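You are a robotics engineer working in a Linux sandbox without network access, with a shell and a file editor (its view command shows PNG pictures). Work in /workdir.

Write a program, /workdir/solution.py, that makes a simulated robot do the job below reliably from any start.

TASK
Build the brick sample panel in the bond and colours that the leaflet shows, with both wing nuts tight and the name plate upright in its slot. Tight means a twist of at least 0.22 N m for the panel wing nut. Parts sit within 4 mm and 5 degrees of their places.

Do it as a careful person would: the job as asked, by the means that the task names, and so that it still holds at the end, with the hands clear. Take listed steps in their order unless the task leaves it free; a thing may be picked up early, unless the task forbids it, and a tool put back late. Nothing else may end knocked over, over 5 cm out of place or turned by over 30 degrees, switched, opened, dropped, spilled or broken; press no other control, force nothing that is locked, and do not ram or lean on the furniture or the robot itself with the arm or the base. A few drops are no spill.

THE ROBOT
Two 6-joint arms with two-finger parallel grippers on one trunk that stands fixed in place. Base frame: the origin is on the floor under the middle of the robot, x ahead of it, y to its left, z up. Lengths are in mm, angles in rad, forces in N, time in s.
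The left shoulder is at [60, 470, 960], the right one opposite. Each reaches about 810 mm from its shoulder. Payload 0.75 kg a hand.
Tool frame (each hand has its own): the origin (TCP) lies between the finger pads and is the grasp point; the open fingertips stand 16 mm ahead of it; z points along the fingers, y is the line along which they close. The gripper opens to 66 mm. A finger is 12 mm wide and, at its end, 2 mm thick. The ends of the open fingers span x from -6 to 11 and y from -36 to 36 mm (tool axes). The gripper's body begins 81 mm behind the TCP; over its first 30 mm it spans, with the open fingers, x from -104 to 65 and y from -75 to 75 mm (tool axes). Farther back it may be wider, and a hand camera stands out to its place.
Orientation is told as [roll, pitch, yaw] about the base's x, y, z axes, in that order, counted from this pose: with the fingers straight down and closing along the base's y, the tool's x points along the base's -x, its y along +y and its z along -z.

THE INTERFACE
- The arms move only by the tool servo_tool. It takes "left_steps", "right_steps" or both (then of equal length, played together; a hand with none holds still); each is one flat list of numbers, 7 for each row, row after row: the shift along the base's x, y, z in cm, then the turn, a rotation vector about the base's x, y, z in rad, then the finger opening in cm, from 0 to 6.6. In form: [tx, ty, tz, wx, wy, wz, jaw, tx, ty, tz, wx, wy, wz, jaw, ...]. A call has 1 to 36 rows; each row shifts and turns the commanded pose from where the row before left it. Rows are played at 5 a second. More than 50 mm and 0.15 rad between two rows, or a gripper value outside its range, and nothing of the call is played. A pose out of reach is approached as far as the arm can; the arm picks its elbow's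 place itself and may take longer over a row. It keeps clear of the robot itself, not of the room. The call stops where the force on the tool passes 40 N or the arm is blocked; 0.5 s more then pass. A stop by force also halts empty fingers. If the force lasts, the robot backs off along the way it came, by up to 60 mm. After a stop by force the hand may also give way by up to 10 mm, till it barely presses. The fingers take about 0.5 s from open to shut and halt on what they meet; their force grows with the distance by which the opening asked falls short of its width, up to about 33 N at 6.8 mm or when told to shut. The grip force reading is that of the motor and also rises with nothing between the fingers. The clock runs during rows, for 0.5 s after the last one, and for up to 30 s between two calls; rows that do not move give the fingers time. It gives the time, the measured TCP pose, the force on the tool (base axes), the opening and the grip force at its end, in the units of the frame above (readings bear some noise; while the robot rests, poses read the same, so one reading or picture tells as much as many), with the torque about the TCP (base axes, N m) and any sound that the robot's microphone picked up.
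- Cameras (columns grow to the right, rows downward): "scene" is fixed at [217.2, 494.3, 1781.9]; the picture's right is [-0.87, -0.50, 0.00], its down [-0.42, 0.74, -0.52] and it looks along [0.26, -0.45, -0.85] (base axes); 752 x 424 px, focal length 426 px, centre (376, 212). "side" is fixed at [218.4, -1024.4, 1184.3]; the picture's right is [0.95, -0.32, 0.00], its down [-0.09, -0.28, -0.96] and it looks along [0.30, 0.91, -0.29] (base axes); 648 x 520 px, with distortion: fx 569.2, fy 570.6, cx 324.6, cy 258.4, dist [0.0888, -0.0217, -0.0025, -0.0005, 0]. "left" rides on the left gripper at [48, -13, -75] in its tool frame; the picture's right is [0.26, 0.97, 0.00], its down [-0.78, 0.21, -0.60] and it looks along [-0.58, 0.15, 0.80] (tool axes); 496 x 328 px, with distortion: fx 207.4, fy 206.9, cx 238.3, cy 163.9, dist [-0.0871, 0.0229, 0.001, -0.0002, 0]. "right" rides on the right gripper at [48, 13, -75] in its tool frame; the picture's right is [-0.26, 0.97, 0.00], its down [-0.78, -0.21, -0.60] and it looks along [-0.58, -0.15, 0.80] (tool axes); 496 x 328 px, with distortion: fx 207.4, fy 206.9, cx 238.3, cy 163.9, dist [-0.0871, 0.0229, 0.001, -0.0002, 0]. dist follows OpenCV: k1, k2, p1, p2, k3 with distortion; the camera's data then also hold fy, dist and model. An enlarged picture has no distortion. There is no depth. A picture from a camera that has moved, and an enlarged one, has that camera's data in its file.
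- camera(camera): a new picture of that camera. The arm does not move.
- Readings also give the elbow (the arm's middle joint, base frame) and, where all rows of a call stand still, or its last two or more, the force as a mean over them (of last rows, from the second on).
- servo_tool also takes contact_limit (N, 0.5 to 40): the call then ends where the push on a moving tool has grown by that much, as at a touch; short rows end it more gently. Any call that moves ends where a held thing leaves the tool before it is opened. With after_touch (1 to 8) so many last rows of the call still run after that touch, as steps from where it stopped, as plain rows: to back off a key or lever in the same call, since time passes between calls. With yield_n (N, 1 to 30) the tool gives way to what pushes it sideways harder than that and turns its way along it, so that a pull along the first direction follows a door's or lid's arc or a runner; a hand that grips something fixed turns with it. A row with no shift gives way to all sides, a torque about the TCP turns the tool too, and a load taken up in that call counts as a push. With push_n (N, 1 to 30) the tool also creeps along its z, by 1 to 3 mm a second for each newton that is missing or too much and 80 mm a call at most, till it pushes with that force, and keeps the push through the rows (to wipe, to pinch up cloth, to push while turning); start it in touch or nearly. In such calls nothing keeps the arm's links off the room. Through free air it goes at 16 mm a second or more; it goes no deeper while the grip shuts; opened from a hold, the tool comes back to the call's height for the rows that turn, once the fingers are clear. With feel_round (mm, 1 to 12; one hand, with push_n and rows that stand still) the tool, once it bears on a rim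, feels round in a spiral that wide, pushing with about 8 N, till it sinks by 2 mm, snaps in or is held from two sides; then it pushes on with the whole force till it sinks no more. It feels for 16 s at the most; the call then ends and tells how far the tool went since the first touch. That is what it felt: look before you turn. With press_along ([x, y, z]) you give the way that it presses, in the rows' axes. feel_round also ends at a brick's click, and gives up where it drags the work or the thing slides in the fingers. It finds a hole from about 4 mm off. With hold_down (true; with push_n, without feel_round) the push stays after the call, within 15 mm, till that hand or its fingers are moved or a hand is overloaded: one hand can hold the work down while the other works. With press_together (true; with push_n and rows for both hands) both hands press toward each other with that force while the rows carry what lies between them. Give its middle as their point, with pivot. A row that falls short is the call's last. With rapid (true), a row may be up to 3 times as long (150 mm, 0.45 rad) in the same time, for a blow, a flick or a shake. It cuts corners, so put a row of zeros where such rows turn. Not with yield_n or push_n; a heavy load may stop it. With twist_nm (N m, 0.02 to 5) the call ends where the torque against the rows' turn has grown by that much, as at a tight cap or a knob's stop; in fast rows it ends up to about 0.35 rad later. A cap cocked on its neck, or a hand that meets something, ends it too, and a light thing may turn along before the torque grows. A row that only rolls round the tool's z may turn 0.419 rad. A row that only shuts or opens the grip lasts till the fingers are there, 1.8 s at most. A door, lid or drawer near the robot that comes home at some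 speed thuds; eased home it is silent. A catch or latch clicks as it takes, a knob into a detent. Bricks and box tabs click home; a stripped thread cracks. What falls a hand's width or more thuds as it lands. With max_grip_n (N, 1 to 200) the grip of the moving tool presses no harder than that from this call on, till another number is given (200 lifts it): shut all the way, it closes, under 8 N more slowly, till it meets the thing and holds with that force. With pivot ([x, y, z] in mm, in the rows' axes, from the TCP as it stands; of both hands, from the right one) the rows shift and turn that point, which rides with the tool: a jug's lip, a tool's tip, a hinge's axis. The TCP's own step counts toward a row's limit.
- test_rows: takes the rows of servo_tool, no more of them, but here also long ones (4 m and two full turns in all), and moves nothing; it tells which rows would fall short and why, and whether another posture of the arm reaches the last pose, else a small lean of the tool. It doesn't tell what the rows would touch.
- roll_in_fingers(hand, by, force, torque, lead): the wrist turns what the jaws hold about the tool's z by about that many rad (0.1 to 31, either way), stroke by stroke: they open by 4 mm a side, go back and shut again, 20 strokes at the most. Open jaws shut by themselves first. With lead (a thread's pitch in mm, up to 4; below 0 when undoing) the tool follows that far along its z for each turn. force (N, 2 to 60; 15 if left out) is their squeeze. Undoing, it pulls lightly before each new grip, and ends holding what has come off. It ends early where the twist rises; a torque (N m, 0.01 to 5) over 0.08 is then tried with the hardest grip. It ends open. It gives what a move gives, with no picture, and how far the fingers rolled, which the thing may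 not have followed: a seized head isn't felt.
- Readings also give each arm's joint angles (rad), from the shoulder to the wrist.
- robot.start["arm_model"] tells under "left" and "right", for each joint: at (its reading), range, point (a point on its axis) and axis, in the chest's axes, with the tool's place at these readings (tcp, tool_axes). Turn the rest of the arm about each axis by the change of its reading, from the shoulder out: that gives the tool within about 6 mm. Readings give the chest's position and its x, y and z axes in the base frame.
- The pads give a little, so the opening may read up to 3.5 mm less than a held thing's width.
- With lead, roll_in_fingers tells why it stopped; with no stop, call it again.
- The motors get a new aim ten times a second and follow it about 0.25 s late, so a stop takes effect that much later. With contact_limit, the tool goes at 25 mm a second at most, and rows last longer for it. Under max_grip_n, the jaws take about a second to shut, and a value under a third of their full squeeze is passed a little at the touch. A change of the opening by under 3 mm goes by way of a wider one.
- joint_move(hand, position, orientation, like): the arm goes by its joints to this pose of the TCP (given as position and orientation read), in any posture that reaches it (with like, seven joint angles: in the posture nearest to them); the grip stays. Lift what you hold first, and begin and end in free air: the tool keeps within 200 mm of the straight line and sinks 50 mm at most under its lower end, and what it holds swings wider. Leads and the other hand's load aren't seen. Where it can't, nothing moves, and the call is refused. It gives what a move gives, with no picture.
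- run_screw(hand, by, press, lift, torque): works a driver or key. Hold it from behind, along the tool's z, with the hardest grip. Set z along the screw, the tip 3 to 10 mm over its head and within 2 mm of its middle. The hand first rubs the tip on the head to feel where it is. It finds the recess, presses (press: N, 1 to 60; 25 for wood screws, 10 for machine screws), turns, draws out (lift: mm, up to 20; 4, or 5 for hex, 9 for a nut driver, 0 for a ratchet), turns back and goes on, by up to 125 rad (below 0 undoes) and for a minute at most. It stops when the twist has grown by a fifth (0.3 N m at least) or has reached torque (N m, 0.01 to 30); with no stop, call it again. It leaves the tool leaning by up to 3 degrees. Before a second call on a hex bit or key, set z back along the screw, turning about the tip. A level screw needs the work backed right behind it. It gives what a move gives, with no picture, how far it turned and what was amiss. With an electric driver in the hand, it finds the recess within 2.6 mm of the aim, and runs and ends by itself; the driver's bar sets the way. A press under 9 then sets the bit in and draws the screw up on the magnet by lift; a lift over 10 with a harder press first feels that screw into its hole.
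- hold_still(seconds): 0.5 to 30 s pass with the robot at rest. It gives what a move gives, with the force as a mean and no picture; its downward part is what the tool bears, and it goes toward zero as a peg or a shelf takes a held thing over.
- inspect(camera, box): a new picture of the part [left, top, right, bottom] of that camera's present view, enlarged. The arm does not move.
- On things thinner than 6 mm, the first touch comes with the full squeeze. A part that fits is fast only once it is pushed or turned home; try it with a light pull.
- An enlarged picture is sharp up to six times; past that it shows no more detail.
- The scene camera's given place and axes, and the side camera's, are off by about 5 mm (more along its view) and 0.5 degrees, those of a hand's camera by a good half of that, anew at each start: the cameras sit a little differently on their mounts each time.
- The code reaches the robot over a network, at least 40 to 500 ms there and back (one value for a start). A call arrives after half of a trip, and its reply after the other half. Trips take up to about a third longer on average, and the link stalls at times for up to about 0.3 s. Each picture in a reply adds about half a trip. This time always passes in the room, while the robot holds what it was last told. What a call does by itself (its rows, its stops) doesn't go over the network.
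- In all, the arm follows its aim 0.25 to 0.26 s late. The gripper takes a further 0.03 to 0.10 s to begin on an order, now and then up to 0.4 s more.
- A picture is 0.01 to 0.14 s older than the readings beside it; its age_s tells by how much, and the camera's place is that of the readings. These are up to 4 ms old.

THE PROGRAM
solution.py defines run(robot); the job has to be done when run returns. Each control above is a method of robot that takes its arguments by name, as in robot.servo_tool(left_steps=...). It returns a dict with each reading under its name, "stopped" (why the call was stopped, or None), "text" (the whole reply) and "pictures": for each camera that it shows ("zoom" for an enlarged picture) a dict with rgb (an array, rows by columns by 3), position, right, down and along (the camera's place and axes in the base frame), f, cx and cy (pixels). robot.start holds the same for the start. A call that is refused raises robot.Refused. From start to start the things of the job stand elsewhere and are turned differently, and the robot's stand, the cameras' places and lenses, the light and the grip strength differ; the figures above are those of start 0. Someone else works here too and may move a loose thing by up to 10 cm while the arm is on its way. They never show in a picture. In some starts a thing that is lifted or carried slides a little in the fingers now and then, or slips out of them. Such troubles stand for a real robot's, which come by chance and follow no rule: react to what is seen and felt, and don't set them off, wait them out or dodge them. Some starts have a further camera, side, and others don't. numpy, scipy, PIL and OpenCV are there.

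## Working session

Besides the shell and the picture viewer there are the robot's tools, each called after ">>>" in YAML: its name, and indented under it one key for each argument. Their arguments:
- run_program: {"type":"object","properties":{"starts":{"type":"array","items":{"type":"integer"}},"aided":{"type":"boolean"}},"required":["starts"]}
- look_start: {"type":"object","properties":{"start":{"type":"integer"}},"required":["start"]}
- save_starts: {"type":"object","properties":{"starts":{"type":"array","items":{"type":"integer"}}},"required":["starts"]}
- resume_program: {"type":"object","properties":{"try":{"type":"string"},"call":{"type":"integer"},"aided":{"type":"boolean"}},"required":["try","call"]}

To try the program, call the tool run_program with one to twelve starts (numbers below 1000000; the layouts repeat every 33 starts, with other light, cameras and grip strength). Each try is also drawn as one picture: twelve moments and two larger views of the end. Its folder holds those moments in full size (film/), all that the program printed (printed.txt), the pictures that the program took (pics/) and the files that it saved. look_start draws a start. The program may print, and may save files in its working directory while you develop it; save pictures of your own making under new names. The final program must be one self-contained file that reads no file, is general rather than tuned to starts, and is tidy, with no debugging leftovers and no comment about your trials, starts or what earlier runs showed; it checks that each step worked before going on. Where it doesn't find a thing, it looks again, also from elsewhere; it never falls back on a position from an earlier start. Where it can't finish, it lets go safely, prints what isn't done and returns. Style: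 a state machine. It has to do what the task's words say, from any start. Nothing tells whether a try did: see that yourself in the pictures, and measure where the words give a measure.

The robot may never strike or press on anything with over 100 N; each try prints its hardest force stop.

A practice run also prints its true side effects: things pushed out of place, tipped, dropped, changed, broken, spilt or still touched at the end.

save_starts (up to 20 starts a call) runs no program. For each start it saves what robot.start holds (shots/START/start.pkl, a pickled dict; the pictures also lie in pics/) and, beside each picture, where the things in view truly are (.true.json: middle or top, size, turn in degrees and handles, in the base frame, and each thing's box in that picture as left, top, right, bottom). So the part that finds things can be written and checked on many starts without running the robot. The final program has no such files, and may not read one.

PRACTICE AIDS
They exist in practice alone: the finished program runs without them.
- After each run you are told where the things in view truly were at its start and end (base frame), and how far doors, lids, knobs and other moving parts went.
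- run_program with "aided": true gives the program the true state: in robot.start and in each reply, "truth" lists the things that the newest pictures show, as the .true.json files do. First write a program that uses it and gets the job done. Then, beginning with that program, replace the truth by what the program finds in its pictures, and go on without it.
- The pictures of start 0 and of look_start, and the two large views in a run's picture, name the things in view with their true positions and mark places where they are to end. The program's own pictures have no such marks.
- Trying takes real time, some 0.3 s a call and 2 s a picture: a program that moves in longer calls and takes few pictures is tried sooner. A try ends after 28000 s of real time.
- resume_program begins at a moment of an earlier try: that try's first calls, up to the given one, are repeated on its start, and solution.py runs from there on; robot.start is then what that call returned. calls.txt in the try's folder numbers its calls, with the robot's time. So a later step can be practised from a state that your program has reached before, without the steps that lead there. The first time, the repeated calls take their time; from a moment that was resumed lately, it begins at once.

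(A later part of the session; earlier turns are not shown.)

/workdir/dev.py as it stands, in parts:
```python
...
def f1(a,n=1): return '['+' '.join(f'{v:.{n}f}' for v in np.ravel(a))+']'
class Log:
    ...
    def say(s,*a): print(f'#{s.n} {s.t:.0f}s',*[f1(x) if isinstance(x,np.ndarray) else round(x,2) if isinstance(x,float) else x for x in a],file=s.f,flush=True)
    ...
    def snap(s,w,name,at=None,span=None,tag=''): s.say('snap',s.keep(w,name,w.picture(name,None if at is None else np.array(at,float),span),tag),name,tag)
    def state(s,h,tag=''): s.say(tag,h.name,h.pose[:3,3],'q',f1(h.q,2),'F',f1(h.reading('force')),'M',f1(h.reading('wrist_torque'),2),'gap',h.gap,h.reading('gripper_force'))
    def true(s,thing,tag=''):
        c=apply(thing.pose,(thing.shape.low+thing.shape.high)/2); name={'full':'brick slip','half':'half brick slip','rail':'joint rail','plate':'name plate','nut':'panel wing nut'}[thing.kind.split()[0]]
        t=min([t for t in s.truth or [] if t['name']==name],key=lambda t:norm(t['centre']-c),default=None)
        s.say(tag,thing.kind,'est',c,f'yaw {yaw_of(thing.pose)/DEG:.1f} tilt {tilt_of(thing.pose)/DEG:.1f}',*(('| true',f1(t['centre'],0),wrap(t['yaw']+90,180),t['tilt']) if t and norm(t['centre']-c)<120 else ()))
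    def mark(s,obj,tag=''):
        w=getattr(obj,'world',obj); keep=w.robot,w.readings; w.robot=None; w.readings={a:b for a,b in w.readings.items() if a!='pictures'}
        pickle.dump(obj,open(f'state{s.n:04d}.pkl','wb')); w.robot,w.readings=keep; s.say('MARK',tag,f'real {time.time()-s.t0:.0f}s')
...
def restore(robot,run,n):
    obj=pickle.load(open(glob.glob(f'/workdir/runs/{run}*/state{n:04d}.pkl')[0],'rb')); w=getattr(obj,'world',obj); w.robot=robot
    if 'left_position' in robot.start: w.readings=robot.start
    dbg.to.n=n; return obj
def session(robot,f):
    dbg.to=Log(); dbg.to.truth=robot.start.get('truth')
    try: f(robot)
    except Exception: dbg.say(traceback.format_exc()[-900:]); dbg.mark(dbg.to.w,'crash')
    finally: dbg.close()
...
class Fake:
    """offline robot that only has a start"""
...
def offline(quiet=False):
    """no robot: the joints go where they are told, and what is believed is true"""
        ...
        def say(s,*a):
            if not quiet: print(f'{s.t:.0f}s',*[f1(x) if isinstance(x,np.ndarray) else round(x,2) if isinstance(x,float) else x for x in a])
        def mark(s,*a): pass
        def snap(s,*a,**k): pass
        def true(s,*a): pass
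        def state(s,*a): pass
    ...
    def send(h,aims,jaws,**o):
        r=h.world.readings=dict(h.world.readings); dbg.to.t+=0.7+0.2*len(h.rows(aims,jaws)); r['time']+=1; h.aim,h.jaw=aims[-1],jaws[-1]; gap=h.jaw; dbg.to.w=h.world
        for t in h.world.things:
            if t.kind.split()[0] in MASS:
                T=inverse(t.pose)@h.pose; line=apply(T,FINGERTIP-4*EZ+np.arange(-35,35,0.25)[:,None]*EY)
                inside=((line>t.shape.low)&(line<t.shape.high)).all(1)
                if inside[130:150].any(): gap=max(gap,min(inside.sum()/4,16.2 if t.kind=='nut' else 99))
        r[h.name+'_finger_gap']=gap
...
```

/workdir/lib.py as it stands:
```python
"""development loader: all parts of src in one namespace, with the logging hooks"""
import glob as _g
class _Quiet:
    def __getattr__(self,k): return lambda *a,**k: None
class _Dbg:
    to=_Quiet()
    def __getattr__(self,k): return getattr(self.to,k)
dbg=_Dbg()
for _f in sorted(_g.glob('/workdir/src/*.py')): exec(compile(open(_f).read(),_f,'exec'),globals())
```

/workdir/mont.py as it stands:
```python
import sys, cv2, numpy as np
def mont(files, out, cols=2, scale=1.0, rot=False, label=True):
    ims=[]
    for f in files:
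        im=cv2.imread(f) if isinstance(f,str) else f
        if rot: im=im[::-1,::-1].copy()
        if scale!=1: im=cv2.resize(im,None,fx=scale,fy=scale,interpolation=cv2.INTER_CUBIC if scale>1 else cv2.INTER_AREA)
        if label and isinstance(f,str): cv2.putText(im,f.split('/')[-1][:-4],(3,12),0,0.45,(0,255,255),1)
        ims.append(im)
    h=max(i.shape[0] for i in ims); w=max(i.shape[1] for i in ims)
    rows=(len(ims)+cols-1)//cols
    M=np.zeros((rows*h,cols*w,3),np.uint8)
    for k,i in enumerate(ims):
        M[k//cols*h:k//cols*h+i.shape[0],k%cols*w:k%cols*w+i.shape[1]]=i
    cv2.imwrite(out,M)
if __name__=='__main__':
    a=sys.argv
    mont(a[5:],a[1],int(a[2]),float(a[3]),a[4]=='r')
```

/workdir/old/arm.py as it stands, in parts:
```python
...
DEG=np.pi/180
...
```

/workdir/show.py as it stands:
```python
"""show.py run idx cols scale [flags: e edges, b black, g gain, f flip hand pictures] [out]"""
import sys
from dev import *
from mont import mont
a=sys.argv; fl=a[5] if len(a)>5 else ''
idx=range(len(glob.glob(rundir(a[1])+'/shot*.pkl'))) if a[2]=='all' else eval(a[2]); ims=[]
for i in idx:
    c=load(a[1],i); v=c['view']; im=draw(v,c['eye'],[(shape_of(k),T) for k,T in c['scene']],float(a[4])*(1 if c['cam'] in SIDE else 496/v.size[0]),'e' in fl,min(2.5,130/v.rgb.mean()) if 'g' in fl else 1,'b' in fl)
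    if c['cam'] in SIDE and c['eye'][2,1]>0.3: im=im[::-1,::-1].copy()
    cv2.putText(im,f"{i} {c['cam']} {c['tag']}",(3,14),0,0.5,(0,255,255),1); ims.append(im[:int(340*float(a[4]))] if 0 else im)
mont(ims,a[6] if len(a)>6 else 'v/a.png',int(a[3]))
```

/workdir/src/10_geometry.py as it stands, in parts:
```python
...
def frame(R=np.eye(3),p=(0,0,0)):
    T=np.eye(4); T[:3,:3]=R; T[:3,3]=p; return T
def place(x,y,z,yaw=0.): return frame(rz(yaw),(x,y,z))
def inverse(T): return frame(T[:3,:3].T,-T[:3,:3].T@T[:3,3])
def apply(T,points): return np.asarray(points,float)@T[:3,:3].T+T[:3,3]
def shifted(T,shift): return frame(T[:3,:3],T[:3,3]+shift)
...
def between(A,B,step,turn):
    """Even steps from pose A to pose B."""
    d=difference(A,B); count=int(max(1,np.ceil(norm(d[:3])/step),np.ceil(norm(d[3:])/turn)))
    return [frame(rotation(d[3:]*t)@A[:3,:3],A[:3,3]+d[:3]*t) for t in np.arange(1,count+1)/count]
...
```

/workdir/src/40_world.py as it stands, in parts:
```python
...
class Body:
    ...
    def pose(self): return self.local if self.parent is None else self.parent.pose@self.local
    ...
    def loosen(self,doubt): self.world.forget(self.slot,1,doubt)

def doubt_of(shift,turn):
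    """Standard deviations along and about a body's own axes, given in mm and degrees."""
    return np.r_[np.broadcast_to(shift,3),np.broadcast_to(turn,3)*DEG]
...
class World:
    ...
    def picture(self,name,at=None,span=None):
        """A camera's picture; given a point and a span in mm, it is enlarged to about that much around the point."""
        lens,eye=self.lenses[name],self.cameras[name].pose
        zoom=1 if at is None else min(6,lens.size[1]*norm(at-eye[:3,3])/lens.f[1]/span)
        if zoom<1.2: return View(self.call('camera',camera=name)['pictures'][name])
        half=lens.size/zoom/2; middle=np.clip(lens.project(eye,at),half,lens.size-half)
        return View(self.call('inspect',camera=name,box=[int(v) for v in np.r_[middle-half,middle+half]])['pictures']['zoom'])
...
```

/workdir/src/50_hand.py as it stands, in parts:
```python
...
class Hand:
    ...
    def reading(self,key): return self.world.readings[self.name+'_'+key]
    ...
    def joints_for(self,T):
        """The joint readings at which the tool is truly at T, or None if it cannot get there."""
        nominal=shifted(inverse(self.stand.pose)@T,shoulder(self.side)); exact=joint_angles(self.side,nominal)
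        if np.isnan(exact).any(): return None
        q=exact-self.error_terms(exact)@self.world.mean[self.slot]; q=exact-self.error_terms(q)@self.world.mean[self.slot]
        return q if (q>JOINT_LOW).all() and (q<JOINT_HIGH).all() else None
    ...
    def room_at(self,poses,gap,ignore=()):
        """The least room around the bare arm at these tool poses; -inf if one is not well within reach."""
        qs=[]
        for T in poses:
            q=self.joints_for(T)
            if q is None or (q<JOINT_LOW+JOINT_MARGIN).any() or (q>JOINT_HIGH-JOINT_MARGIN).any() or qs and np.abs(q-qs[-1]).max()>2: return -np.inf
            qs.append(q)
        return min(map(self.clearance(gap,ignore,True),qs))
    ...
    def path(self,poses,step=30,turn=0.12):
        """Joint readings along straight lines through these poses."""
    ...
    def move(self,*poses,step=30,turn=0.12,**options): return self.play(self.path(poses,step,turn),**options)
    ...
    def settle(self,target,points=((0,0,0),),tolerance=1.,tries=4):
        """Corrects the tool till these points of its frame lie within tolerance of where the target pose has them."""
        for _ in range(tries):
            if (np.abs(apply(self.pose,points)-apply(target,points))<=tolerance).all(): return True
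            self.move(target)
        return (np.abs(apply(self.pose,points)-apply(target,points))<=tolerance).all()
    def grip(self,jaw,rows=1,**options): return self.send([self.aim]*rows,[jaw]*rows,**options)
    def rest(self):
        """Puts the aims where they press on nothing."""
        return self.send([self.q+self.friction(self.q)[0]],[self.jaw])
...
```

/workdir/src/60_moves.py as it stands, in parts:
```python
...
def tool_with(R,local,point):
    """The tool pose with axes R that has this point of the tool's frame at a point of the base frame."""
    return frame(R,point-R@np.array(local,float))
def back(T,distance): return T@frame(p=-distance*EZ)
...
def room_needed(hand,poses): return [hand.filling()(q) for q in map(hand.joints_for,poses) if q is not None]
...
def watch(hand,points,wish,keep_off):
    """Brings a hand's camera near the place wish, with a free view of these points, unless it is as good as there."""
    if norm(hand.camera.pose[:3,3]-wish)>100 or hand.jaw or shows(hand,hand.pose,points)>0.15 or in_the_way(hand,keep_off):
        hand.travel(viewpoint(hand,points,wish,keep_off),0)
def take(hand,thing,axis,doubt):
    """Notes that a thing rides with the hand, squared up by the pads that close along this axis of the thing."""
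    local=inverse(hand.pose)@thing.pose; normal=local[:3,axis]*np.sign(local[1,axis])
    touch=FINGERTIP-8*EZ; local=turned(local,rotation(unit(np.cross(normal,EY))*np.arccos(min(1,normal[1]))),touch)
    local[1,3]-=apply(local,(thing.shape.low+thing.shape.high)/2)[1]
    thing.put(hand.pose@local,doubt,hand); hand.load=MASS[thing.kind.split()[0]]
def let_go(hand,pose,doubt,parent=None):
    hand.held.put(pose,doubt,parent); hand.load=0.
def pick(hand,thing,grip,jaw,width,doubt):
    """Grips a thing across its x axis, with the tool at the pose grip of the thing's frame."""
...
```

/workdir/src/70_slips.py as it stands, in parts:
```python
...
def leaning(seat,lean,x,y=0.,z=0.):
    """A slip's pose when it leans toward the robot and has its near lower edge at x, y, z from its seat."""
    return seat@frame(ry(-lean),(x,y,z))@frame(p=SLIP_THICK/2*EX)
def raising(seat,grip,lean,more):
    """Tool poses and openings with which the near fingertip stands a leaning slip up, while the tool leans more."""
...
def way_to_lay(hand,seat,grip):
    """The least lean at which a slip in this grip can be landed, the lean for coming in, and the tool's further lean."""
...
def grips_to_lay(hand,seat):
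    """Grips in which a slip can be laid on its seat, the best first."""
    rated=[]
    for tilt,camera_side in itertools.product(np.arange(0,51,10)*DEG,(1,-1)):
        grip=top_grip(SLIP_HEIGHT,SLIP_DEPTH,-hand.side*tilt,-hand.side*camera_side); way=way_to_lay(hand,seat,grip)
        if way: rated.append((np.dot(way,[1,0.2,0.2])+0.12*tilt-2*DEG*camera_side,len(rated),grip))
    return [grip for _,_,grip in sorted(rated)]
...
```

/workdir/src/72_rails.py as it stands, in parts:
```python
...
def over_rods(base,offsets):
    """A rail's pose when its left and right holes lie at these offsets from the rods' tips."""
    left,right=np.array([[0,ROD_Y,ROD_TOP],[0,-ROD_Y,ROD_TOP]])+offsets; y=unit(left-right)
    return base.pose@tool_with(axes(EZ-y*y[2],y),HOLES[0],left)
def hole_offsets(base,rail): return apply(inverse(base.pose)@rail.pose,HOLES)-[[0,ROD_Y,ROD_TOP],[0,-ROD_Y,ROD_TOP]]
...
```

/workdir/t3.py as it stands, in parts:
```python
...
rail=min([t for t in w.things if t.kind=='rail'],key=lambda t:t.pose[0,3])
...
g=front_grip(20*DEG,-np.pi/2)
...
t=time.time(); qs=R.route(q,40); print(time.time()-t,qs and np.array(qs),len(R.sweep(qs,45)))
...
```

View /workdir/v/a.png

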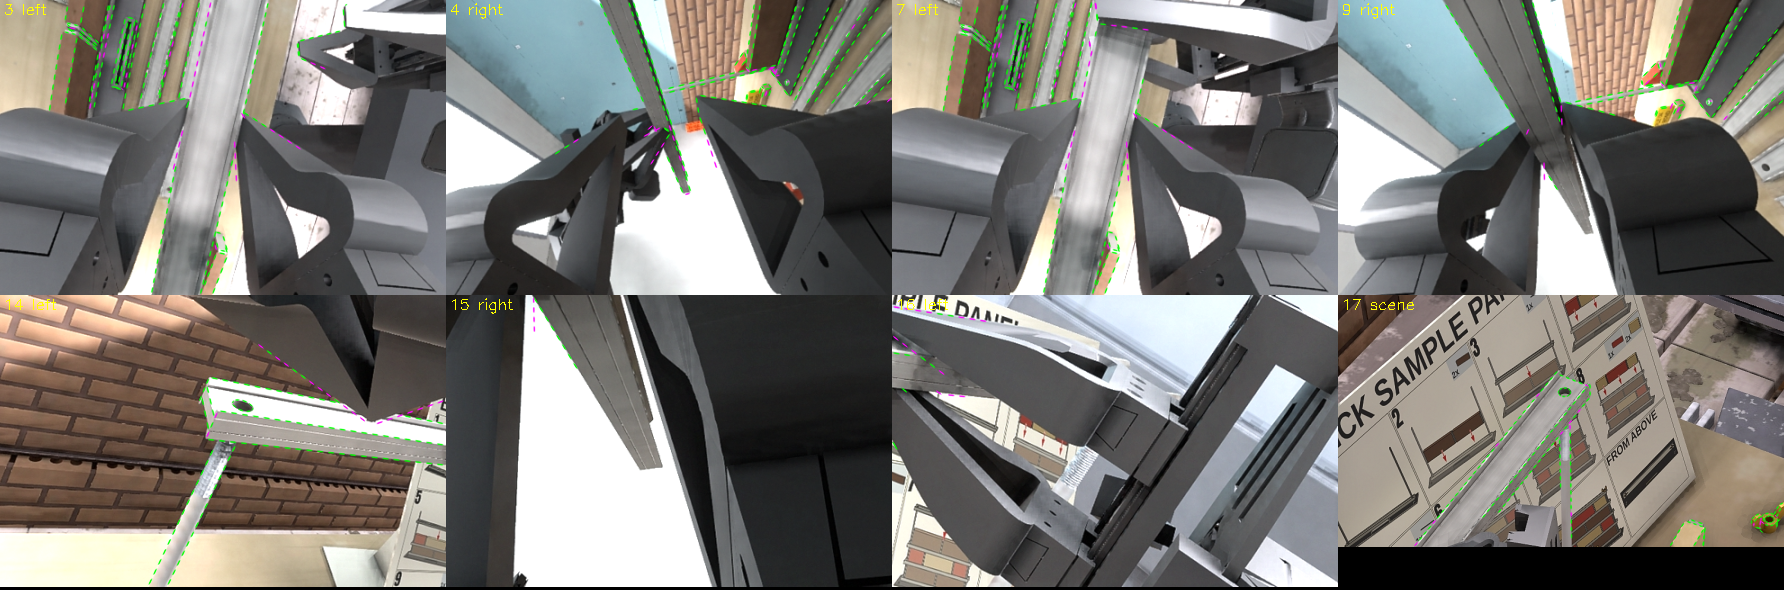

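```bash
cd /workdir; cat > solution.py <<'E'
import sys; sys.path.insert(0,'/workdir')
from dev import *
def run(robot): session(robot,test)
def test(robot):
    w=restore(robot,'028',94); L,R=w.hands['left'],w.hands['right']; rail=R.held; free=rail.local
    tips=apply(w.base.pose,[[0,ROD_Y,ROD_TOP],[0,-ROD_Y,ROD_TOP]])
    at=lambda o:over_rods(w.base,np.array(o,float))@inverse(free)
    def look(k,tag):
        rail.loosen(doubt_of(0.3,(1,0.4,0.2))); w.look('left',tips[0],130)
        if k: w.look('scene',tips[1],150)
        o=hole_offsets(w.base,rail); dbg.say(tag,'holes',o,'hand says',apply(inverse(w.base.pose)@R.pose@free,HOLES)[:,2]-ROD_TOP,'gap',R.gap); return o
    for k,z in ((0,(-7,9)),(1,(-12,-9))):
        o=np.array([[0,0,z[0]],[0,0,z[1]]],float)
        for attempt in range(6):
            R.move(at(o),step=4,turn=0.02,touch=True); seen=look(k,f'down {k} {attempt}')
            if seen[k,2]<-3: break
            o[k,:2-k]-=seen[k,:2-k]
        else: return
    dbg.mark(w,'threaded')
    for z in (-40,-120,-(ROD_TOP-CHANNEL_FLOOR-SLIP_HEIGHT)+28):
        R.move(at([[0,0,z],[0,0,z]]),step=12,touch=True); dbg.state(R); rail.loosen(doubt_of(0.3,(1,0.4,0.2))); w.look('left'); dbg.true(rail); dbg.say('holes',hole_offsets(w.base,rail))
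    dbg.mark(w,'low')
    R.grip(22); dbg.true(rail); p=R.pose; R.move(shifted(back(p,15),-3*EZ),shifted(back(p,45),-6*EZ),step=8,touch=True); let_go(R,w.base.pose@place(0,0,CHANNEL_FLOOR+SLIP_HEIGHT-LIP),doubt_of(1,1),w.base)
    w.look('left'); w.look('right'); dbg.true(rail); dbg.say(rail.local); dbg.mark(w,'done')
E
```

```text
(no output)
```

>>> resume_program:
  try: "028_start0"
  call: 94
  aided: true

```text
start 0: the program ran to its end; ended at 135 s after 9 calls; force stops 0; side effects: panel rail is still touched; picture: runs/029_start0/film.png
truly, at the start (base frame, mm): brick slip middle [410.0, 321.0, 768.0], turned -96.0 degrees; brick slip middle [454.0, -444.0, 768.0], turned -91.0 degrees; joint rail middle [402.0, -55.0, 746.0], turned -94.0 degrees; half brick slip middle [565.0, 264.0, 768.0], turned -80.0 degrees; brick slip middle [391.0, -412.0, 768.0], turned -91.0 degrees; half brick slip middle [745.0, 181.0, 768.0], turned -124.0 degrees; joint rail middle [460.0, -60.0, 746.0], turned -90.0 degrees; brick slip middle [509.0, 304.0, 768.0], turned -94.0 degrees; brick slip middle [508.0, -458.0, 768.0], turned -85.0 degrees; joint rail middle [508.0, -60.0, 746.0], turned -90.0 degrees; half brick slip middle [566.0, -327.0, 768.0], turned -87.0 degrees; brick slip middle [461.0, 323.0, 768.0], turned -93.0 degrees; half brick slip middle [626.0, -386.0, 768.0], turned -85.0 degrees; joint rail middle [568.0, -29.0, 746.0], turned -91.0 degrees; name plate middle [690.0, 275.0, 768.0], turned -90.0 degrees; panel wing nut middle [590.0, -514.0, 751.0], turned -119.0 degrees
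truly, at the end (base frame, mm): brick slip middle [410.0, 321.0, 768.0], turned -96.0 degrees; brick slip middle [454.0, -444.0, 768.0], turned -91.0 degrees; joint rail middle [669.0, -59.0, 902.0], turned -90.0 degrees; half brick slip middle [565.0, 264.0, 768.0], turned -80.0 degrees; brick slip middle [391.0, -412.0, 768.0], turned -91.0 degrees; half brick slip middle [745.0, 181.0, 768.0], turned -124.0 degrees; joint rail middle [460.0, -60.0, 746.0], turned -90.0 degrees; brick slip middle [671.0, 43.0, 782.0], turned -90.0 degrees; brick slip middle [670.0, -163.0, 782.0], turned -90.0 degrees; joint rail middle [508.0, -60.0, 746.0], turned -90.0 degrees; half brick slip middle [566.0, -327.0, 768.0], turned -87.0 degrees; brick slip middle [461.0, 323.0, 768.0], turned -93.0 degrees; half brick slip middle [626.0, -386.0, 768.0], turned -85.0 degrees; joint rail middle [568.0, -29.0, 746.0], turned -91.0 degrees; name plate middle [690.0, 275.0, 768.0], turned -90.0 degrees; panel wing nut middle [590.0, -514.0, 751.0], turned -119.0 degrees
```

```bash
cd /workdir; ./lg "xxx" 1 190
```

```text
/workdir/runs/029_start0
#96 129s look 0 left q0.49 n144 x2.0 hand[0.1 -0.1 -0.3][0.0 0.0 0.0] rail[-0.6 1.4 0.3][-0.2 -0.3 0.1] m0.57
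#96 129s down 0 0 holes [1.2 0.2 -6.9 -0.1 0.4 6.8] hand says [-6.3 6.2] gap 12.6
#98 131s look 1 left q0.47 n143 x0.9 hand[-0.0 0.0 0.1][-0.0 0.0 0.0] rail[-0.2 0.5 0.1][-0.3 -0.2 0.0] m0.56
#99 131s look 2 scene q0.46 n174 x1.4 rail[-0.0 0.5 -0.5][0.3 0.1 0.3] m0.43
#99 131s down 1 0 holes [0.3 0.8 -14.1 0.6 0.9 -8.6] hand says [-13.8 -8.9] gap 12.6
#99 131s MARK threaded real 10s
#100 133s  right [669.7 -58.5 981.7] q [0.68 0.90 1.09 -2.44 0.55 0.86] F [1.0 0.0 0.2] M [-0.02 0.11 0.11] gap 12.6 32.8
#101 133s look 3 left q0.55 n101 x1.0 hand[0.1 0.3 0.0][0.0 -0.0 0.0] rail[-0.0 0.1 0.3][-0.3 -0.1 0.0] m0.58
#101 133s  rail est [670.3 -58.8 982.2] yaw 0.2 tilt 1.0 | true [670 -59 981] 0.0 1
#101 133s holes [-0.6 1.1 -43.7 1.0 1.1 -38.0]
#102 135s  right [669.3 -59.1 903.7] q [0.68 1.05 1.07 -2.56 0.65 1.03] F [-5.0 -4.6 0.9] M [0.02 0.09 -0.02] gap 12.6 32.7
#103 135s look 4 left q0.50 n110 x1.1 hand[0.1 0.1 0.3][-0.0 -0.1 0.0] rail[-0.4 0.5 -0.5][0.1 -0.1 0.0] m0.56
#103 135s  rail est [669.5 -59.0 903.4] yaw 0.2 tilt 0.6 | true [669 -59 902] 0.0 0
#103 135s holes [-1.4 0.9 -120.1 0.2 0.9 -119.1]
#103 135s 0, in session
    try: f(robot)
         ~^^^^^^^
  File "solution.py", line 21, in test
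    R.move(at([[0,0,z],[0,0,z]]),step=12,touch=True); dbg.state(R); rail.loosen(doubt_of(0.3,(1,0.4,0.2))); w.look('left'); dbg.true(rail); dbg.say('holes',hole_offsets(w.base,rail))
    ~~~~~~^^^^^^^^^^^^^^^^^^^^^^^^^^^^^^^^^^^^^^^^^^
  File "/workdir/src/50_hand.py", line 146, in move
    def move(self,*poses,step=30,turn=0.12,**options): return self.play(self.path(poses,step,turn),**options)
                                                                        ~~~~~~~~~^^^^^^^^^^^^^^^^^
  File "/workdir/src/50_hand.py", line 142, in path
    if q is None or np.abs(q-qs[-1]).max()>1.5: raise Trouble(f'the {self.name} hand cannot reach a pose')
                                                ^^^^^^^^^^^^^^^^^^^^^^^^^^^^^^^^^^^^^^^^^^^^^^^^^^^^^^^^^^
lib.Trouble: the right hand cannot reach a pose

#103 135s MARK crash real 21s
```

```bash
cd /workdir; cat > solution.py <<'E'
import sys; sys.path.insert(0,'/workdir')
from dev import *
def run(robot): session(robot,test)
def test(robot):
    w=restore(robot,'029',103); L,R=w.hands['left'],w.hands['right']; rail=R.held; free=rail.local
    at=lambda o:over_rods(w.base,np.array(o,float))@inverse(free)
    z=-(ROD_TOP-CHANNEL_FLOOR-SLIP_HEIGHT)+40; seat=w.base.pose@place(0,0,CHANNEL_FLOOR+SLIP_HEIGHT-LIP); mid=seat[:3,3]
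    R.move(at([[0,0,z],[0,0,z]]),step=12,touch=True); dbg.state(R)
    watch(L,apply(seat,[[0,200,0],[0,0,0],[0,100,60]]),mid+[-170,260,90],room_needed(R,[R.pose,back(R.pose,60)]))
    w.look('left'); dbg.true(rail); dbg.say('holes',hole_offsets(w.base,rail)); dbg.mark(w,'low')
    R.send([R.aim]*4,[22,32,42,52]); p=R.pose; let_go(R,seat,doubt_of((1,1,3),(1,2,0.2)),w.base); dbg.snap(w,'left'); dbg.true(rail)
    R.move(shifted(back(p,28),-10*EZ),shifted(back(p,50),-10*EZ),step=7,touch=True)
    w.look('left'); w.look('right'); dbg.true(rail); dbg.say(rail.local,rail.match); dbg.mark(w,'done')
    # next course
    seat=lambda:w.base.pose@place(0,ROD_Y-4-HALF/2,CHANNEL_FLOOR+63); h=L
    slip=min([t for t in w.things if t.kind=='half red'],key=lambda t:t.pose[0,3])
    grip=[g for g in grips_to_lay(h,seat()) if h.room_at([slip.pose@g,back(slip.pose@g,75)],SLIP_JAW,[slip])>2][0]; dbg.say('grip z',grip[:3,2],grip[:3,0])
    pick(h,slip,grip,SLIP_JAW,SLIP_THICK,doubt_of((0.3,1,1),(1,0.7,0.7)))
    h.move(shifted(h.pose,75*EZ),step=20); lay(h,seat,1,4); dbg.mark(w,'laid')
    seat=lambda:w.base.pose@place(0,ROD_Y-4-HALF-FULL/2,CHANNEL_FLOOR+63); h=R
    slip=[t for t in w.things if t.kind=='full buff'][0]
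    grip=[g for g in grips_to_lay(h,seat()) if h.room_at([slip.pose@g,back(slip.pose@g,75)],SLIP_JAW,[slip])>2][0]; dbg.say('grip z',grip[:3,2],grip[:3,0])
    pick(h,slip,grip,SLIP_JAW,SLIP_THICK,doubt_of((0.3,1,1),(1,0.7,0.7)))
    h.move(shifted(h.pose,75*EZ),step=20); lay(h,seat,1,6); dbg.mark(w,'laid')
E
```

```text
(no output)
```

>>> resume_program:
  try: "029_start0"
  call: 103
  aided: true

```text
start 0: the program ran to its end; ended at 218 s after 55 calls; force stops 0; side effects: none; picture: runs/030_start0/film.png
truly, at the start (base frame, mm): brick slip middle [410.0, 321.0, 768.0], turned -96.0 degrees; brick slip middle [454.0, -444.0, 768.0], turned -91.0 degrees; joint rail middle [402.0, -55.0, 746.0], turned -94.0 degrees; half brick slip middle [565.0, 264.0, 768.0], turned -80.0 degrees; brick slip middle [391.0, -412.0, 768.0], turned -91.0 degrees; half brick slip middle [745.0, 181.0, 768.0], turned -124.0 degrees; joint rail middle [460.0, -60.0, 746.0], turned -90.0 degrees; brick slip middle [509.0, 304.0, 768.0], turned -94.0 degrees; brick slip middle [508.0, -458.0, 768.0], turned -85.0 degrees; joint rail middle [508.0, -60.0, 746.0], turned -90.0 degrees; half brick slip middle [566.0, -327.0, 768.0], turned -87.0 degrees; brick slip middle [461.0, 323.0, 768.0], turned -93.0 degrees; half brick slip middle [626.0, -386.0, 768.0], turned -85.0 degrees; joint rail middle [568.0, -29.0, 746.0], turned -91.0 degrees; name plate middle [690.0, 275.0, 768.0], turned -90.0 degrees; panel wing nut middle [590.0, -514.0, 751.0], turned -119.0 degrees
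truly, at the end (base frame, mm): brick slip middle [410.0, 321.0, 768.0], turned -96.0 degrees; brick slip middle [454.0, -444.0, 768.0], turned -91.0 degrees; joint rail middle [670.0, -60.0, 814.0], turned -90.0 degrees; half brick slip middle [668.0, 94.0, 847.0], turned -90.0 degrees; brick slip middle [671.0, -60.0, 845.0], turned -90.0 degrees; half brick slip middle [745.0, 181.0, 768.0], turned -124.0 degrees; joint rail middle [460.0, -60.0, 746.0], turned -90.0 degrees; brick slip middle [671.0, 43.0, 782.0], turned -90.0 degrees; brick slip middle [670.0, -163.0, 782.0], turned -90.0 degrees; joint rail middle [508.0, -60.0, 746.0], turned -90.0 degrees; half brick slip middle [566.0, -327.0, 768.0], turned -87.0 degrees; brick slip middle [461.0, 323.0, 768.0], turned -93.0 degrees; half brick slip middle [626.0, -386.0, 768.0], turned -85.0 degrees; joint rail middle [568.0, -29.0, 746.0], turned -91.0 degrees; name plate middle [690.0, 275.0, 768.0], turned -90.0 degrees; panel wing nut middle [590.0, -514.0, 751.0], turned -119.0 degrees
```

```bash
cd /workdir; ./lg "look" 1 190
```

```text
/workdir/runs/030_start0
#104 137s  right [670.2 -58.8 854.7] q [0.68 1.16 1.01 -2.60 0.69 1.07] F [-6.1 -4.8 0.9] M [-0.06 0.11 0.03] gap 12.4 33.6
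#106 141s  rail est [670.9 -58.8 854.0] yaw 0.1 tilt 0.2 | true [671 -59 854] 0.0 1
#106 141s holes [0.1 1.0 -169.8 1.2 1.0 -168.2]
#106 141s MARK low real 11s
#108 143s snap 1 left 
#108 143s  rail est [670.1 -59.8 814.1] yaw -0.0 tilt 0.0 | true [670 -60 833] 0.0 5
#111 146s  rail est [670.1 -59.8 813.8] yaw -0.1 tilt 0.7 | true [670 -60 814] 0.0 0
#111 146s [1.0 0.0 0.0 -0.1 -0.0 1.0 0.0 -0.1 -0.0 -0.0 1.0 67.2 0.0 0.0 0.0 1.0] 0.47
#111 146s MARK done real 23s
#111 146s grip z [0.0 -0.2 -1.0] [-0.0 -1.0 0.2]
#113 155s seen half red est [565.1 263.9 768.5] yaw 10.1 tilt 0.0 | true [565 264 768] 10.0 0
#115 157s above left [561.8 276.3 830.4] q [0.33 0.73 1.25 0.13 1.08 2.08] F [0.9 -0.2 2.2] M [0.06 0.13 -0.06] gap 34.0 0.0
#116 158s miss [-0.6 -0.3 1.3]
#117 159s shut left [563.7 269.8 798.5] q [0.34 0.79 1.24 0.13 1.02 2.07] F [-6.5 1.9 1.6] M [-0.06 0.12 0.00] gap 19.3 32.5
#118 161s lean 32.0 35.0 8.0
#122 167s hover half red est [652.9 90.5 917.1] yaw 0.3 tilt 35.4 | true [653 90 917] 0.0 36
#122 167s edge [-8.6 -54.3 71.3 -9.3 47.2 70.4]
#126 171s low half red est [655.3 91.6 852.6] yaw 0.1 tilt 32.0 | true [655 90 852] 0.0 32
#126 171s edge [-8.2 -53.0 6.0 -8.5 48.5 6.1]
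#126 171s  left [639.8 97.3 877.8] q [0.64 1.02 0.63 -0.25 0.95 2.30] F [-0.5 -0.9 -0.3] M [0.06 0.13 0.03] gap 19.3 33.1
#127 174s None left [636.5 100.4 871.5] q [0.64 0.98 0.74 -0.26 0.87 2.31] F [14.0 -9.2 -4.0] M [-0.08 -0.04 -0.05] gap 19.3 32.9
#129 174s landed half red est [652.3 95.1 846.4] yaw -0.3 tilt 32.5 | true [652 94 847] 0.0 33
#129 174s edge [-11.2 -49.8 0.3 -10.9 51.7 -0.3]
#130 176s miss [-0.4 0.9 3.2]
#131 176s snap 12 right 
#131 176s raised half red est [670.2 93.9 845.5] yaw -0.1 tilt 0.0 | true [670 94 847] 0.0 9
#134 178s stood half red est [666.3 92.4 846.4] yaw 0.0 tilt 7.7 | true [668 94 847] 0.0 12
#134 178s rel [-0.1 -1.5 1.1 -0.0 -7.7 0.1] 0.44
#134 178s MARK laid real 79s
#134 178s grip z [0.0 0.6 -0.8] [-0.0 0.8 0.6]
#136 188s seen full buff est [391.1 -411.6 768.5] yaw -0.8 tilt 0.0 | true [391 -412 768] -1.0 0
#138 190s above right [391.3 -445.6 817.9] q [-0.30 0.40 2.12 0.79 1.05 0.68] F [0.8 -0.8 1.7] M [0.07 0.08 0.08] gap 33.7 0.1
#139 191s miss [-0.8 0.6 0.4]
#140 192s shut right [389.8 -423.1 791.7] q [-0.24 0.46 2.15 0.88 0.97 0.62] F [1.0 -1.7 3.4] M [0.00 0.10 0.16] gap 19.9 33.2
#141 194s lean 26.0 29.0 8.0
#145 205s hover full buff est [656.8 -64.7 916.7] yaw 0.1 tilt 29.2 | true [657 -65 917] 0.0 29
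#145 205s edge [-7.7 -107.8 69.8 -8.3 95.2 70.1]
#150 210s low full buff est [660.0 -65.0 856.8] yaw -0.2 tilt 25.9 | true [660 -65 857] 0.0 26
#150 210s edge [-6.7 -107.8 8.8 -6.2 95.2 10.8]
#150 210s  right [649.8 -76.5 878.6] q [0.47 1.07 0.63 0.60 0.85 1.57] F [-0.6 0.2 -1.8] M [-0.11 0.12 0.09] gap 19.9 32.8
#151 212s None right [648.1 -70.1 868.2] q [0.48 1.08 0.65 0.60 0.81 1.56] F [16.6 8.5 -5.5] M [-0.08 0.06 0.08] gap 19.9 32.4
#153 212s landed full buff est [658.8 -59.4 845.6] yaw -0.7 tilt 26.5 | true [659 -60 847] -1.0 26
#153 212s edge [-8.5 -102.4 -2.0 -6.2 100.6 -0.6]
#154 216s miss [0.7 -0.8 2.0]
#155 216s snap 23 left 
#155 216s raised full buff est [669.8 -58.3 845.5] yaw -0.0 tilt 0.0 | true [671 -60 845] 0.0 0
#158 217s stood full buff est [669.5 -59.0 845.3] yaw 0.3 tilt 0.9 | true [671 -60 845] 0.0 0
#158 217s rel [-0.9 -0.7 -0.2 0.1 1.0 0.3] 0.41
#158 217s MARK laid real 156s
```

```bash
cd /workdir; python3 show.py - "[1,9,11,12,13]" 5 0.75 g; cat > solution.py <<'E'
import sys; sys.path.insert(0,'/workdir')
from dev import *
def run(robot): session(robot,test)
def test(robot):
    w=restore(robot,'030',134); L,R=w.hands['left'],w.hands['right']; h=L
    seat=w.base.pose@place(0,ROD_Y-4-HALF/2,CHANNEL_FLOOR+63); slip=[t for t in w.things if t.kind=='half red' and t.parent is w.base][0]
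    grip=grips_to_lay(h,seat)[0]; lean,high,more=way_to_lay(h,seat,grip); middle=apply(seat,[-15,0,40])
    def rep(tag):
        w.picture('right',middle,150); t=[t for t in dbg.truth if t['name']=='half brick slip' and abs(t['centre'][0]-660)<40 and t['centre'][2]>800][0]; a=t['tilt']*DEG; piv=t["centre"][0]-670-10*np.cos(a)+28.5*np.sin(a)
        P=leaning(seat,a,piv,t['centre'][1]-seat[1,3]); dbg.say(tag,f'tilt {t["tilt"]} piv {piv:.1f} z {t["centre"][2]-817-10*np.sin(a)-28.5*np.cos(a):.1f} y {t["centre"][1]} gap {h.gap} tip',apply(inverse(P)@h.pose,FINGERTIP-np.sign(grip[0,1])*h.gap/2*EY),'F',f1(h.reading('force'),0)); return piv,a
    def play(poses,jaws): h.play([h.joints_for(T) for T in poses],np.array(jaws,float),touch=True)
    piv=-6
    for name,pull in (('A',-12),('B',-12),('B',-10),('A',-10),('C',-12),('C',-10),('B',-12),('B',-10)):
        steps,jaws=raising(shifted(seat,(piv+10.5)*EX),grip,lean,more)
        h.move(steps[-1],jaw=32,step=15); h.settle(steps[-1],tolerance=1.5,tries=1); play(steps[::-1],[30]*7); h.grip(0); piv,a=rep('  regripped')
        if a>1: return
        slip.put(leaning(seat,a,piv),doubt_of((1,1,1),(0.5,1,0.5)),w.base); take(h,slip,0,doubt_of((0.3,1,1.5),(1,0.7,0.7))); g=inverse(slip.local)
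        at=lambda x,y,z:leaning(seat,lean,x,y,z)@inverse(slip.local)
        h.move(at(-7,-3,12)); w.look('right',middle,200); w.look('left'); h.move(at(-8,-3,9),touch=True); g=inverse(slip.local)
        h.move(at(-8,1,5),at(-8,2,0),at(-9,2,-3),at(pull,2,-4),step=4,touch=True); rep(f'{name} {pull} landed')
        steps,jaws=raising(seat,g,lean,more); let_go(h,seat,doubt_of((2,1.5,1),(0.3,6,0.4)),w.base)
        if name=='A': play(steps,jaws)
        if name=='B':
            p=h.pose; ahead=p[:3,1]*np.sign(p[0,1]); play([p,p,shifted(p,2*ahead),shifted(p,2*ahead)],[0,24,24,24]); rep('  open'); play(steps[2:],[29]*5)
        if name=='C':
            h.rest(); rep('  rest'); h.grip(24,2); rep('  open'); play(steps[2:],[29]*5)
        rep('  raised'); h.move(back(h.pose,25),step=15,jaw=SLIP_JAW); piv,a=rep('  ==> ')
        if a>0.5: return
E
```

```text
(no output)
```

View /workdir/v/a.png

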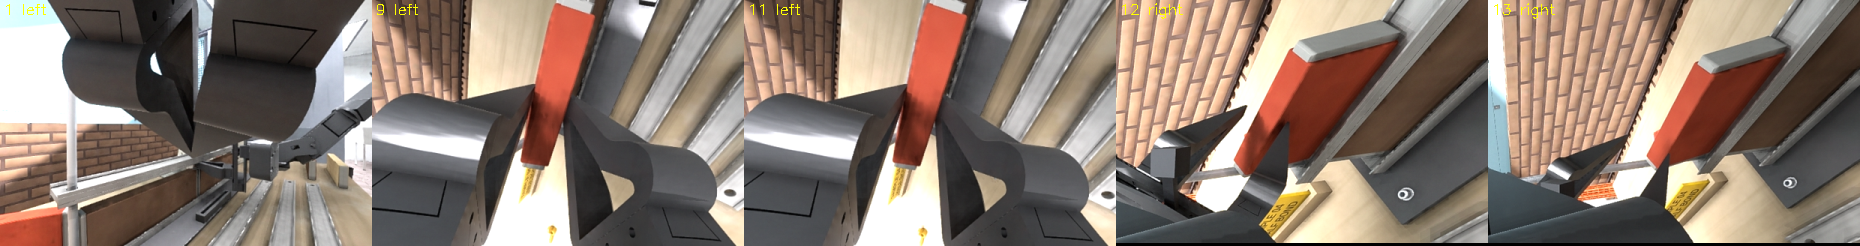

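>>> resume_program:
  try: "030_start0"
  call: 134
  aided: true

```text
start 0: the program crashed; ended at 179 s after 0 calls; force stops 0; side effects: none; picture: runs/031_start0/film.png
truly, at the start (base frame, mm): brick slip middle [410.0, 321.0, 768.0], turned -96.0 degrees; brick slip middle [454.0, -444.0, 768.0], turned -91.0 degrees; joint rail middle [402.0, -55.0, 746.0], turned -94.0 degrees; half brick slip middle [565.0, 264.0, 768.0], turned -80.0 degrees; brick slip middle [391.0, -412.0, 768.0], turned -91.0 degrees; half brick slip middle [745.0, 181.0, 768.0], turned -124.0 degrees; joint rail middle [460.0, -60.0, 746.0], turned -90.0 degrees; brick slip middle [509.0, 304.0, 768.0], turned -94.0 degrees; brick slip middle [508.0, -458.0, 768.0], turned -85.0 degrees; joint rail middle [508.0, -60.0, 746.0], turned -90.0 degrees; half brick slip middle [566.0, -327.0, 768.0], turned -87.0 degrees; brick slip middle [461.0, 323.0, 768.0], turned -93.0 degrees; half brick slip middle [626.0, -386.0, 768.0], turned -85.0 degrees; joint rail middle [568.0, -29.0, 746.0], turned -91.0 degrees; name plate middle [690.0, 275.0, 768.0], turned -90.0 degrees; panel wing nut middle [590.0, -514.0, 751.0], turned -119.0 degrees
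truly, at the end (base frame, mm): brick slip middle [410.0, 321.0, 768.0], turned -96.0 degrees; brick slip middle [454.0, -444.0, 768.0], turned -91.0 degrees; joint rail middle [670.0, -61.0, 814.0], turned -90.0 degrees; half brick slip middle [671.0, 94.0, 845.0], turned -90.0 degrees; brick slip middle [391.0, -412.0, 768.0], turned -91.0 degrees; half brick slip middle [745.0, 181.0, 768.0], turned -124.0 degrees; joint rail middle [460.0, -60.0, 746.0], turned -90.0 degrees; brick slip middle [671.0, 43.0, 782.0], turned -90.0 degrees; brick slip middle [670.0, -163.0, 782.0], turned -90.0 degrees; joint rail middle [508.0, -60.0, 746.0], turned -90.0 degrees; half brick slip middle [566.0, -327.0, 768.0], turned -87.0 degrees; brick slip middle [461.0, 323.0, 768.0], turned -93.0 degrees; half brick slip middle [626.0, -386.0, 768.0], turned -85.0 degrees; joint rail middle [568.0, -29.0, 746.0], turned -91.0 degrees; name plate middle [690.0, 275.0, 768.0], turned -90.0 degrees; panel wing nut middle [590.0, -514.0, 751.0], turned -119.0 degrees
Traceback (most recent call last):
  File "/workdir/dev.py", line 40, in session
    try: f(robot)
         ~^^^^^^^
  File "solution.py", line 7, in test
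    grip=grips_to_lay(h,seat)[0]; lean,high,more=way_to_lay(h,seat,grip); middle=apply(seat,[-15,0,40])
         ~~~~~~~~~~~~~~~~~~~~^^^
IndexError: list index out of range

During handling of the above exception, another exception occurred:

Traceback (most recent call last):
  File "solution.py", line 3, in run
    def run(robot): session(robot,test)
                    ~~~~~~~^^^^^^^^^^^^
  File "/workdir/dev.py", line 41, in session
    except Exception: dbg.say(traceback.format_exc()[-900:]); dbg.mark(dbg.to.w,'crash')
                                                              ~~~~~~~~^^^^^^^^^^^^^^^^^^
  File "/workdir/dev.py", line 31, in mark
    w=getattr(obj,'world',obj); keep=w.robot,w.readings; w.robot=None; w.readings={a:b for a,b in w.readings.items() if a!='pictures'}
                                     ^^^^^^^
AttributeError: 'NoneType' object has no attribute 'robot'
```

```bash
cd /workdir; ./lg "look" 1 190
```

```text
/workdir/runs/031_start0
#134 0s Traceback (most recent call last):
  File "/workdir/dev.py", line 40, in session
    try: f(robot)
         ~^^^^^^^
  File "solution.py", line 7, in test
    grip=grips_to_lay(h,seat)[0]; lean,high,more=way_to_lay(h,seat,grip); middle=apply(seat,[-15,0,40])
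         ~~~~~~~~~~~~~~~~~~~~^^^
IndexError: list index out of range
```

```bash
cd /workdir; sed -i "s/    grip=grips_to_lay(h,seat)\[0\]; lean,high,more=way_to_lay(h,seat,grip);/    w.things.remove(slip); grip=grips_to_lay(h,seat)[0]; lean,high,more=way_to_lay(h,seat,grip); w.things.append(slip);/; s/^    piv=-6/    piv,a=rep('start')/" solution.py; sed -i "s/dbg.mark(dbg.to.w,'crash')/dbg.to.w and dbg.mark(dbg.to.w,'crash')/" dev.py
```

```text
(no output)
```

>>> resume_program:
  try: "030_start0"
  call: 134
  aided: true

```text
start 0: the program ran to its end; ended at 194 s after 15 calls; force stops 0; side effects: none; picture: runs/032_start0/film.png
truly, at the start (base frame, mm): brick slip middle [410.0, 321.0, 768.0], turned -96.0 degrees; brick slip middle [454.0, -444.0, 768.0], turned -91.0 degrees; joint rail middle [402.0, -55.0, 746.0], turned -94.0 degrees; half brick slip middle [565.0, 264.0, 768.0], turned -80.0 degrees; brick slip middle [391.0, -412.0, 768.0], turned -91.0 degrees; half brick slip middle [745.0, 181.0, 768.0], turned -124.0 degrees; joint rail middle [460.0, -60.0, 746.0], turned -90.0 degrees; brick slip middle [509.0, 304.0, 768.0], turned -94.0 degrees; brick slip middle [508.0, -458.0, 768.0], turned -85.0 degrees; joint rail middle [508.0, -60.0, 746.0], turned -90.0 degrees; half brick slip middle [566.0, -327.0, 768.0], turned -87.0 degrees; brick slip middle [461.0, 323.0, 768.0], turned -93.0 degrees; half brick slip middle [626.0, -386.0, 768.0], turned -85.0 degrees; joint rail middle [568.0, -29.0, 746.0], turned -91.0 degrees; name plate middle [690.0, 275.0, 768.0], turned -90.0 degrees; panel wing nut middle [590.0, -514.0, 751.0], turned -119.0 degrees
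truly, at the end (base frame, mm): brick slip middle [410.0, 321.0, 768.0], turned -96.0 degrees; brick slip middle [454.0, -444.0, 768.0], turned -91.0 degrees; joint rail middle [670.0, -61.0, 814.0], turned -90.0 degrees; half brick slip middle [802.0, -2.0, 750.0], turned 102.0 degrees; brick slip middle [391.0, -412.0, 768.0], turned -91.0 degrees; half brick slip middle [745.0, 181.0, 768.0], turned -124.0 degrees; joint rail middle [460.0, -60.0, 746.0], turned -90.0 degrees; brick slip middle [671.0, 43.0, 782.0], turned -90.0 degrees; brick slip middle [670.0, -163.0, 782.0], turned -90.0 degrees; joint rail middle [508.0, -60.0, 746.0], turned -90.0 degrees; half brick slip middle [566.0, -327.0, 768.0], turned -87.0 degrees; brick slip middle [461.0, 323.0, 768.0], turned -93.0 degrees; half brick slip middle [626.0, -386.0, 768.0], turned -85.0 degrees; joint rail middle [568.0, -29.0, 746.0], turned -91.0 degrees; name plate middle [690.0, 275.0, 768.0], turned -90.0 degrees; panel wing nut middle [590.0, -514.0, 751.0], turned -119.0 degrees
```

```bash
cd /workdir; ./lg "look" 1 190
```

```text
/workdir/runs/032_start0
#135 0s start tilt 0 piv -9.0 z -0.5 y 94.0 gap 34.2 tip [-39.2 5.8 72.7] F [8 -6 -1]
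#139 185s   regripped tilt 0 piv -10.0 z -0.5 y 94.0 gap 0.1 tip [-19.5 1.4 45.9] F [-2 1 1]
#145 190s A -12 landed tilt 0 piv -10.0 z -0.5 y 94.0 gap 0.1 tip [-26.6 1.6 46.5] F [9 -7 -0]
#147 193s   raised tilt 20 piv 10.4 z -0.2 y 94.0 gap 27.7 tip [-21.1 0.1 47.3] F [-3 3 2]
#149 194s Traceback (most recent call last):
  File "/workdir/dev.py", line 40, in session
    try: f(robot)
         ~^^^^^^^
  File "solution.py", line 27, in test
    rep('  raised'); h.move(back(h.pose,25),step=15,jaw=SLIP_JAW); piv,a=rep('  ==> ')
                                                                         ~~~^^^^^^^^^^
  File "solution.py", line 9, in rep
    w.picture('right',middle,150); t=[t for t in dbg.truth if t['name']=='half brick slip' and abs(t['centre'][0]-660)<40 and t['centre'][2]>800][0]; a=t['tilt']*DEG; piv=t["centre"][0]-670-
                                     ~~~~~~~~~~~~~~~~~~~~~~~~~~~~~~~~~~~~~~~~~~~~~~~~~~~~~~~~~~~~~~~~~~~~~~~~~~~~~~~~~~~~~~~~~~~~~~~~~~~~~~~~~~~~^^^
IndexError: list index out of range

#149 194s MARK crash real 30s
```

```bash
cd /workdir; python3 - <<'E'
s=open('solution.py').read()
a=s.index("        steps,jaws=raising(shifted"); b=s.index("        if a>1: return")
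s=s[:a]+'''        sg=np.sign(grip[0,1]); Rl=(leaning(seat,lean,0)@grip)[:3,:3]; deep=leaning(seat,lean,piv)@grip@frame(p=7*EZ)
        far=tool_with(Rl,FINGERTIP+sg*19*EY,apply(leaning(seat,a,piv),[17,0,50]))
        h.move(back(far,25),jaw=38,step=15); h.settle(back(far,25),tolerance=1.5,tries=1); h.move(far,step=10); play(between(far,deep,4,1),np.linspace(36,24,len(between(far,deep,4,1)))); piv,a=rep('  tipped')
        h.move(back(deep,7),step=4,touch=True); h.grip(0); piv,a=rep('  regripped')
        if h.gap<15: return
'''+s[b:]
open('solution.py','w').write(s)
E
```

```text
(no output)
```

>>> resume_program:
  try: "030_start0"
  call: 134
  aided: true

```text
start 0: the program ran to its end; ended at 182 s after 2 calls; force stops 0; side effects: none; picture: runs/033_start0/film.png
truly, at the start (base frame, mm): brick slip middle [410.0, 321.0, 768.0], turned -96.0 degrees; brick slip middle [454.0, -444.0, 768.0], turned -91.0 degrees; joint rail middle [402.0, -55.0, 746.0], turned -94.0 degrees; half brick slip middle [565.0, 264.0, 768.0], turned -80.0 degrees; brick slip middle [391.0, -412.0, 768.0], turned -91.0 degrees; half brick slip middle [745.0, 181.0, 768.0], turned -124.0 degrees; joint rail middle [460.0, -60.0, 746.0], turned -90.0 degrees; brick slip middle [509.0, 304.0, 768.0], turned -94.0 degrees; brick slip middle [508.0, -458.0, 768.0], turned -85.0 degrees; joint rail middle [508.0, -60.0, 746.0], turned -90.0 degrees; half brick slip middle [566.0, -327.0, 768.0], turned -87.0 degrees; brick slip middle [461.0, 323.0, 768.0], turned -93.0 degrees; half brick slip middle [626.0, -386.0, 768.0], turned -85.0 degrees; joint rail middle [568.0, -29.0, 746.0], turned -91.0 degrees; name plate middle [690.0, 275.0, 768.0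], turned -90.0 degrees; panel wing nut middle [590.0, -514.0, 751.0], turned -119.0 degrees
truly, at the end (base frame, mm): brick slip middle [410.0, 321.0, 768.0], turned -96.0 degrees; brick slip middle [454.0, -444.0, 768.0], turned -91.0 degrees; joint rail middle [670.0, -61.0, 814.0], turned -90.0 degrees; half brick slip middle [671.0, 94.0, 845.0], turned -90.0 degrees; brick slip middle [391.0, -412.0, 768.0], turned -91.0 degrees; half brick slip middle [745.0, 181.0, 768.0], turned -124.0 degrees; joint rail middle [460.0, -60.0, 746.0], turned -90.0 degrees; brick slip middle [671.0, 43.0, 782.0], turned -90.0 degrees; brick slip middle [670.0, -163.0, 782.0], turned -90.0 degrees; joint rail middle [508.0, -60.0, 746.0], turned -90.0 degrees; half brick slip middle [566.0, -327.0, 768.0], turned -87.0 degrees; brick slip middle [461.0, 323.0, 768.0], turned -93.0 degrees; half brick slip middle [626.0, -386.0, 768.0], turned -85.0 degrees; joint rail middle [568.0, -29.0, 746.0], turned -91.0 degrees; name plate middle [690.0, 275.0, 768.0], turned -90.0 degrees; panel wing nut middle [590.0, -514.0, 751.0], turned -119.0 degrees
```

```bash
cd /workdir; ./lg "look" 1 190
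```

```text
/workdir/runs/033_start0
#135 0s start tilt 0 piv -9.0 z -0.5 y 94.0 gap 34.2 tip [-39.2 5.8 72.7] F [8 -6 -1]
#136 182s e 16, in test
    h.move(back(far,25),jaw=38,step=15); h.settle(back(far,25),tolerance=1.5,tries=1); h.move(far,step=10); play(between(far,deep,4,1),np.linspace(36,24,len(between(far,deep,4,1)))); piv,a=r
                                                                                       ~~~~~~^^^^^^^^^^^^^
  File "/workdir/src/50_hand.py", line 146, in move
    def move(self,*poses,step=30,turn=0.12,**options): return self.play(self.path(poses,step,turn),**options)
                                                                        ~~~~~~~~~^^^^^^^^^^^^^^^^^
  File "/workdir/src/50_hand.py", line 142, in path
    if q is None or np.abs(q-qs[-1]).max()>1.5: raise Trouble(f'the {self.name} hand cannot reach a pose')
                                                ^^^^^^^^^^^^^^^^^^^^^^^^^^^^^^^^^^^^^^^^^^^^^^^^^^^^^^^^^^
lib.Trouble: the left hand cannot reach a pose

#136 182s MARK crash real 6s
```

```bash
cd /workdir; sed -i 's/Rl=(leaning(seat,lean,0)@grip)/Rl=(leaning(seat,lean+more,0)@grip)/; s/deep=leaning(seat,lean,piv)@grip@frame(p=7\*EZ)/deep=leaning(seat,lean+4*DEG,piv)@grip@frame(p=7*EZ)/; s/FINGERTIP+sg\*19\*EY/FINGERTIP+sg*21*EY/; s/jaw=38,step=15/jaw=42,step=15/; s/np.linspace(36,24/np.linspace(40,24/' solution.py
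cat > off.py <<'E'
"""runs solution.test offline: off.py start"""
import sys,re
from dev import *
offline(); src=open('solution.py').read()
src=re.sub(r"    def rep\(tag\):\n.*\n.*\n","    def rep(tag): dbg.say(tag); return -8,0\n",src); g={}; exec(src,g); r=Fake(int(sys.argv[1])); r.start=dict(r.start,truth=r.truth)
if 'restore(' in src: r.start={}
g['test'](r)
E
python3 off.py 0 | tail -5
```

```text
0s start
4s   tipped
6s   regripped
```

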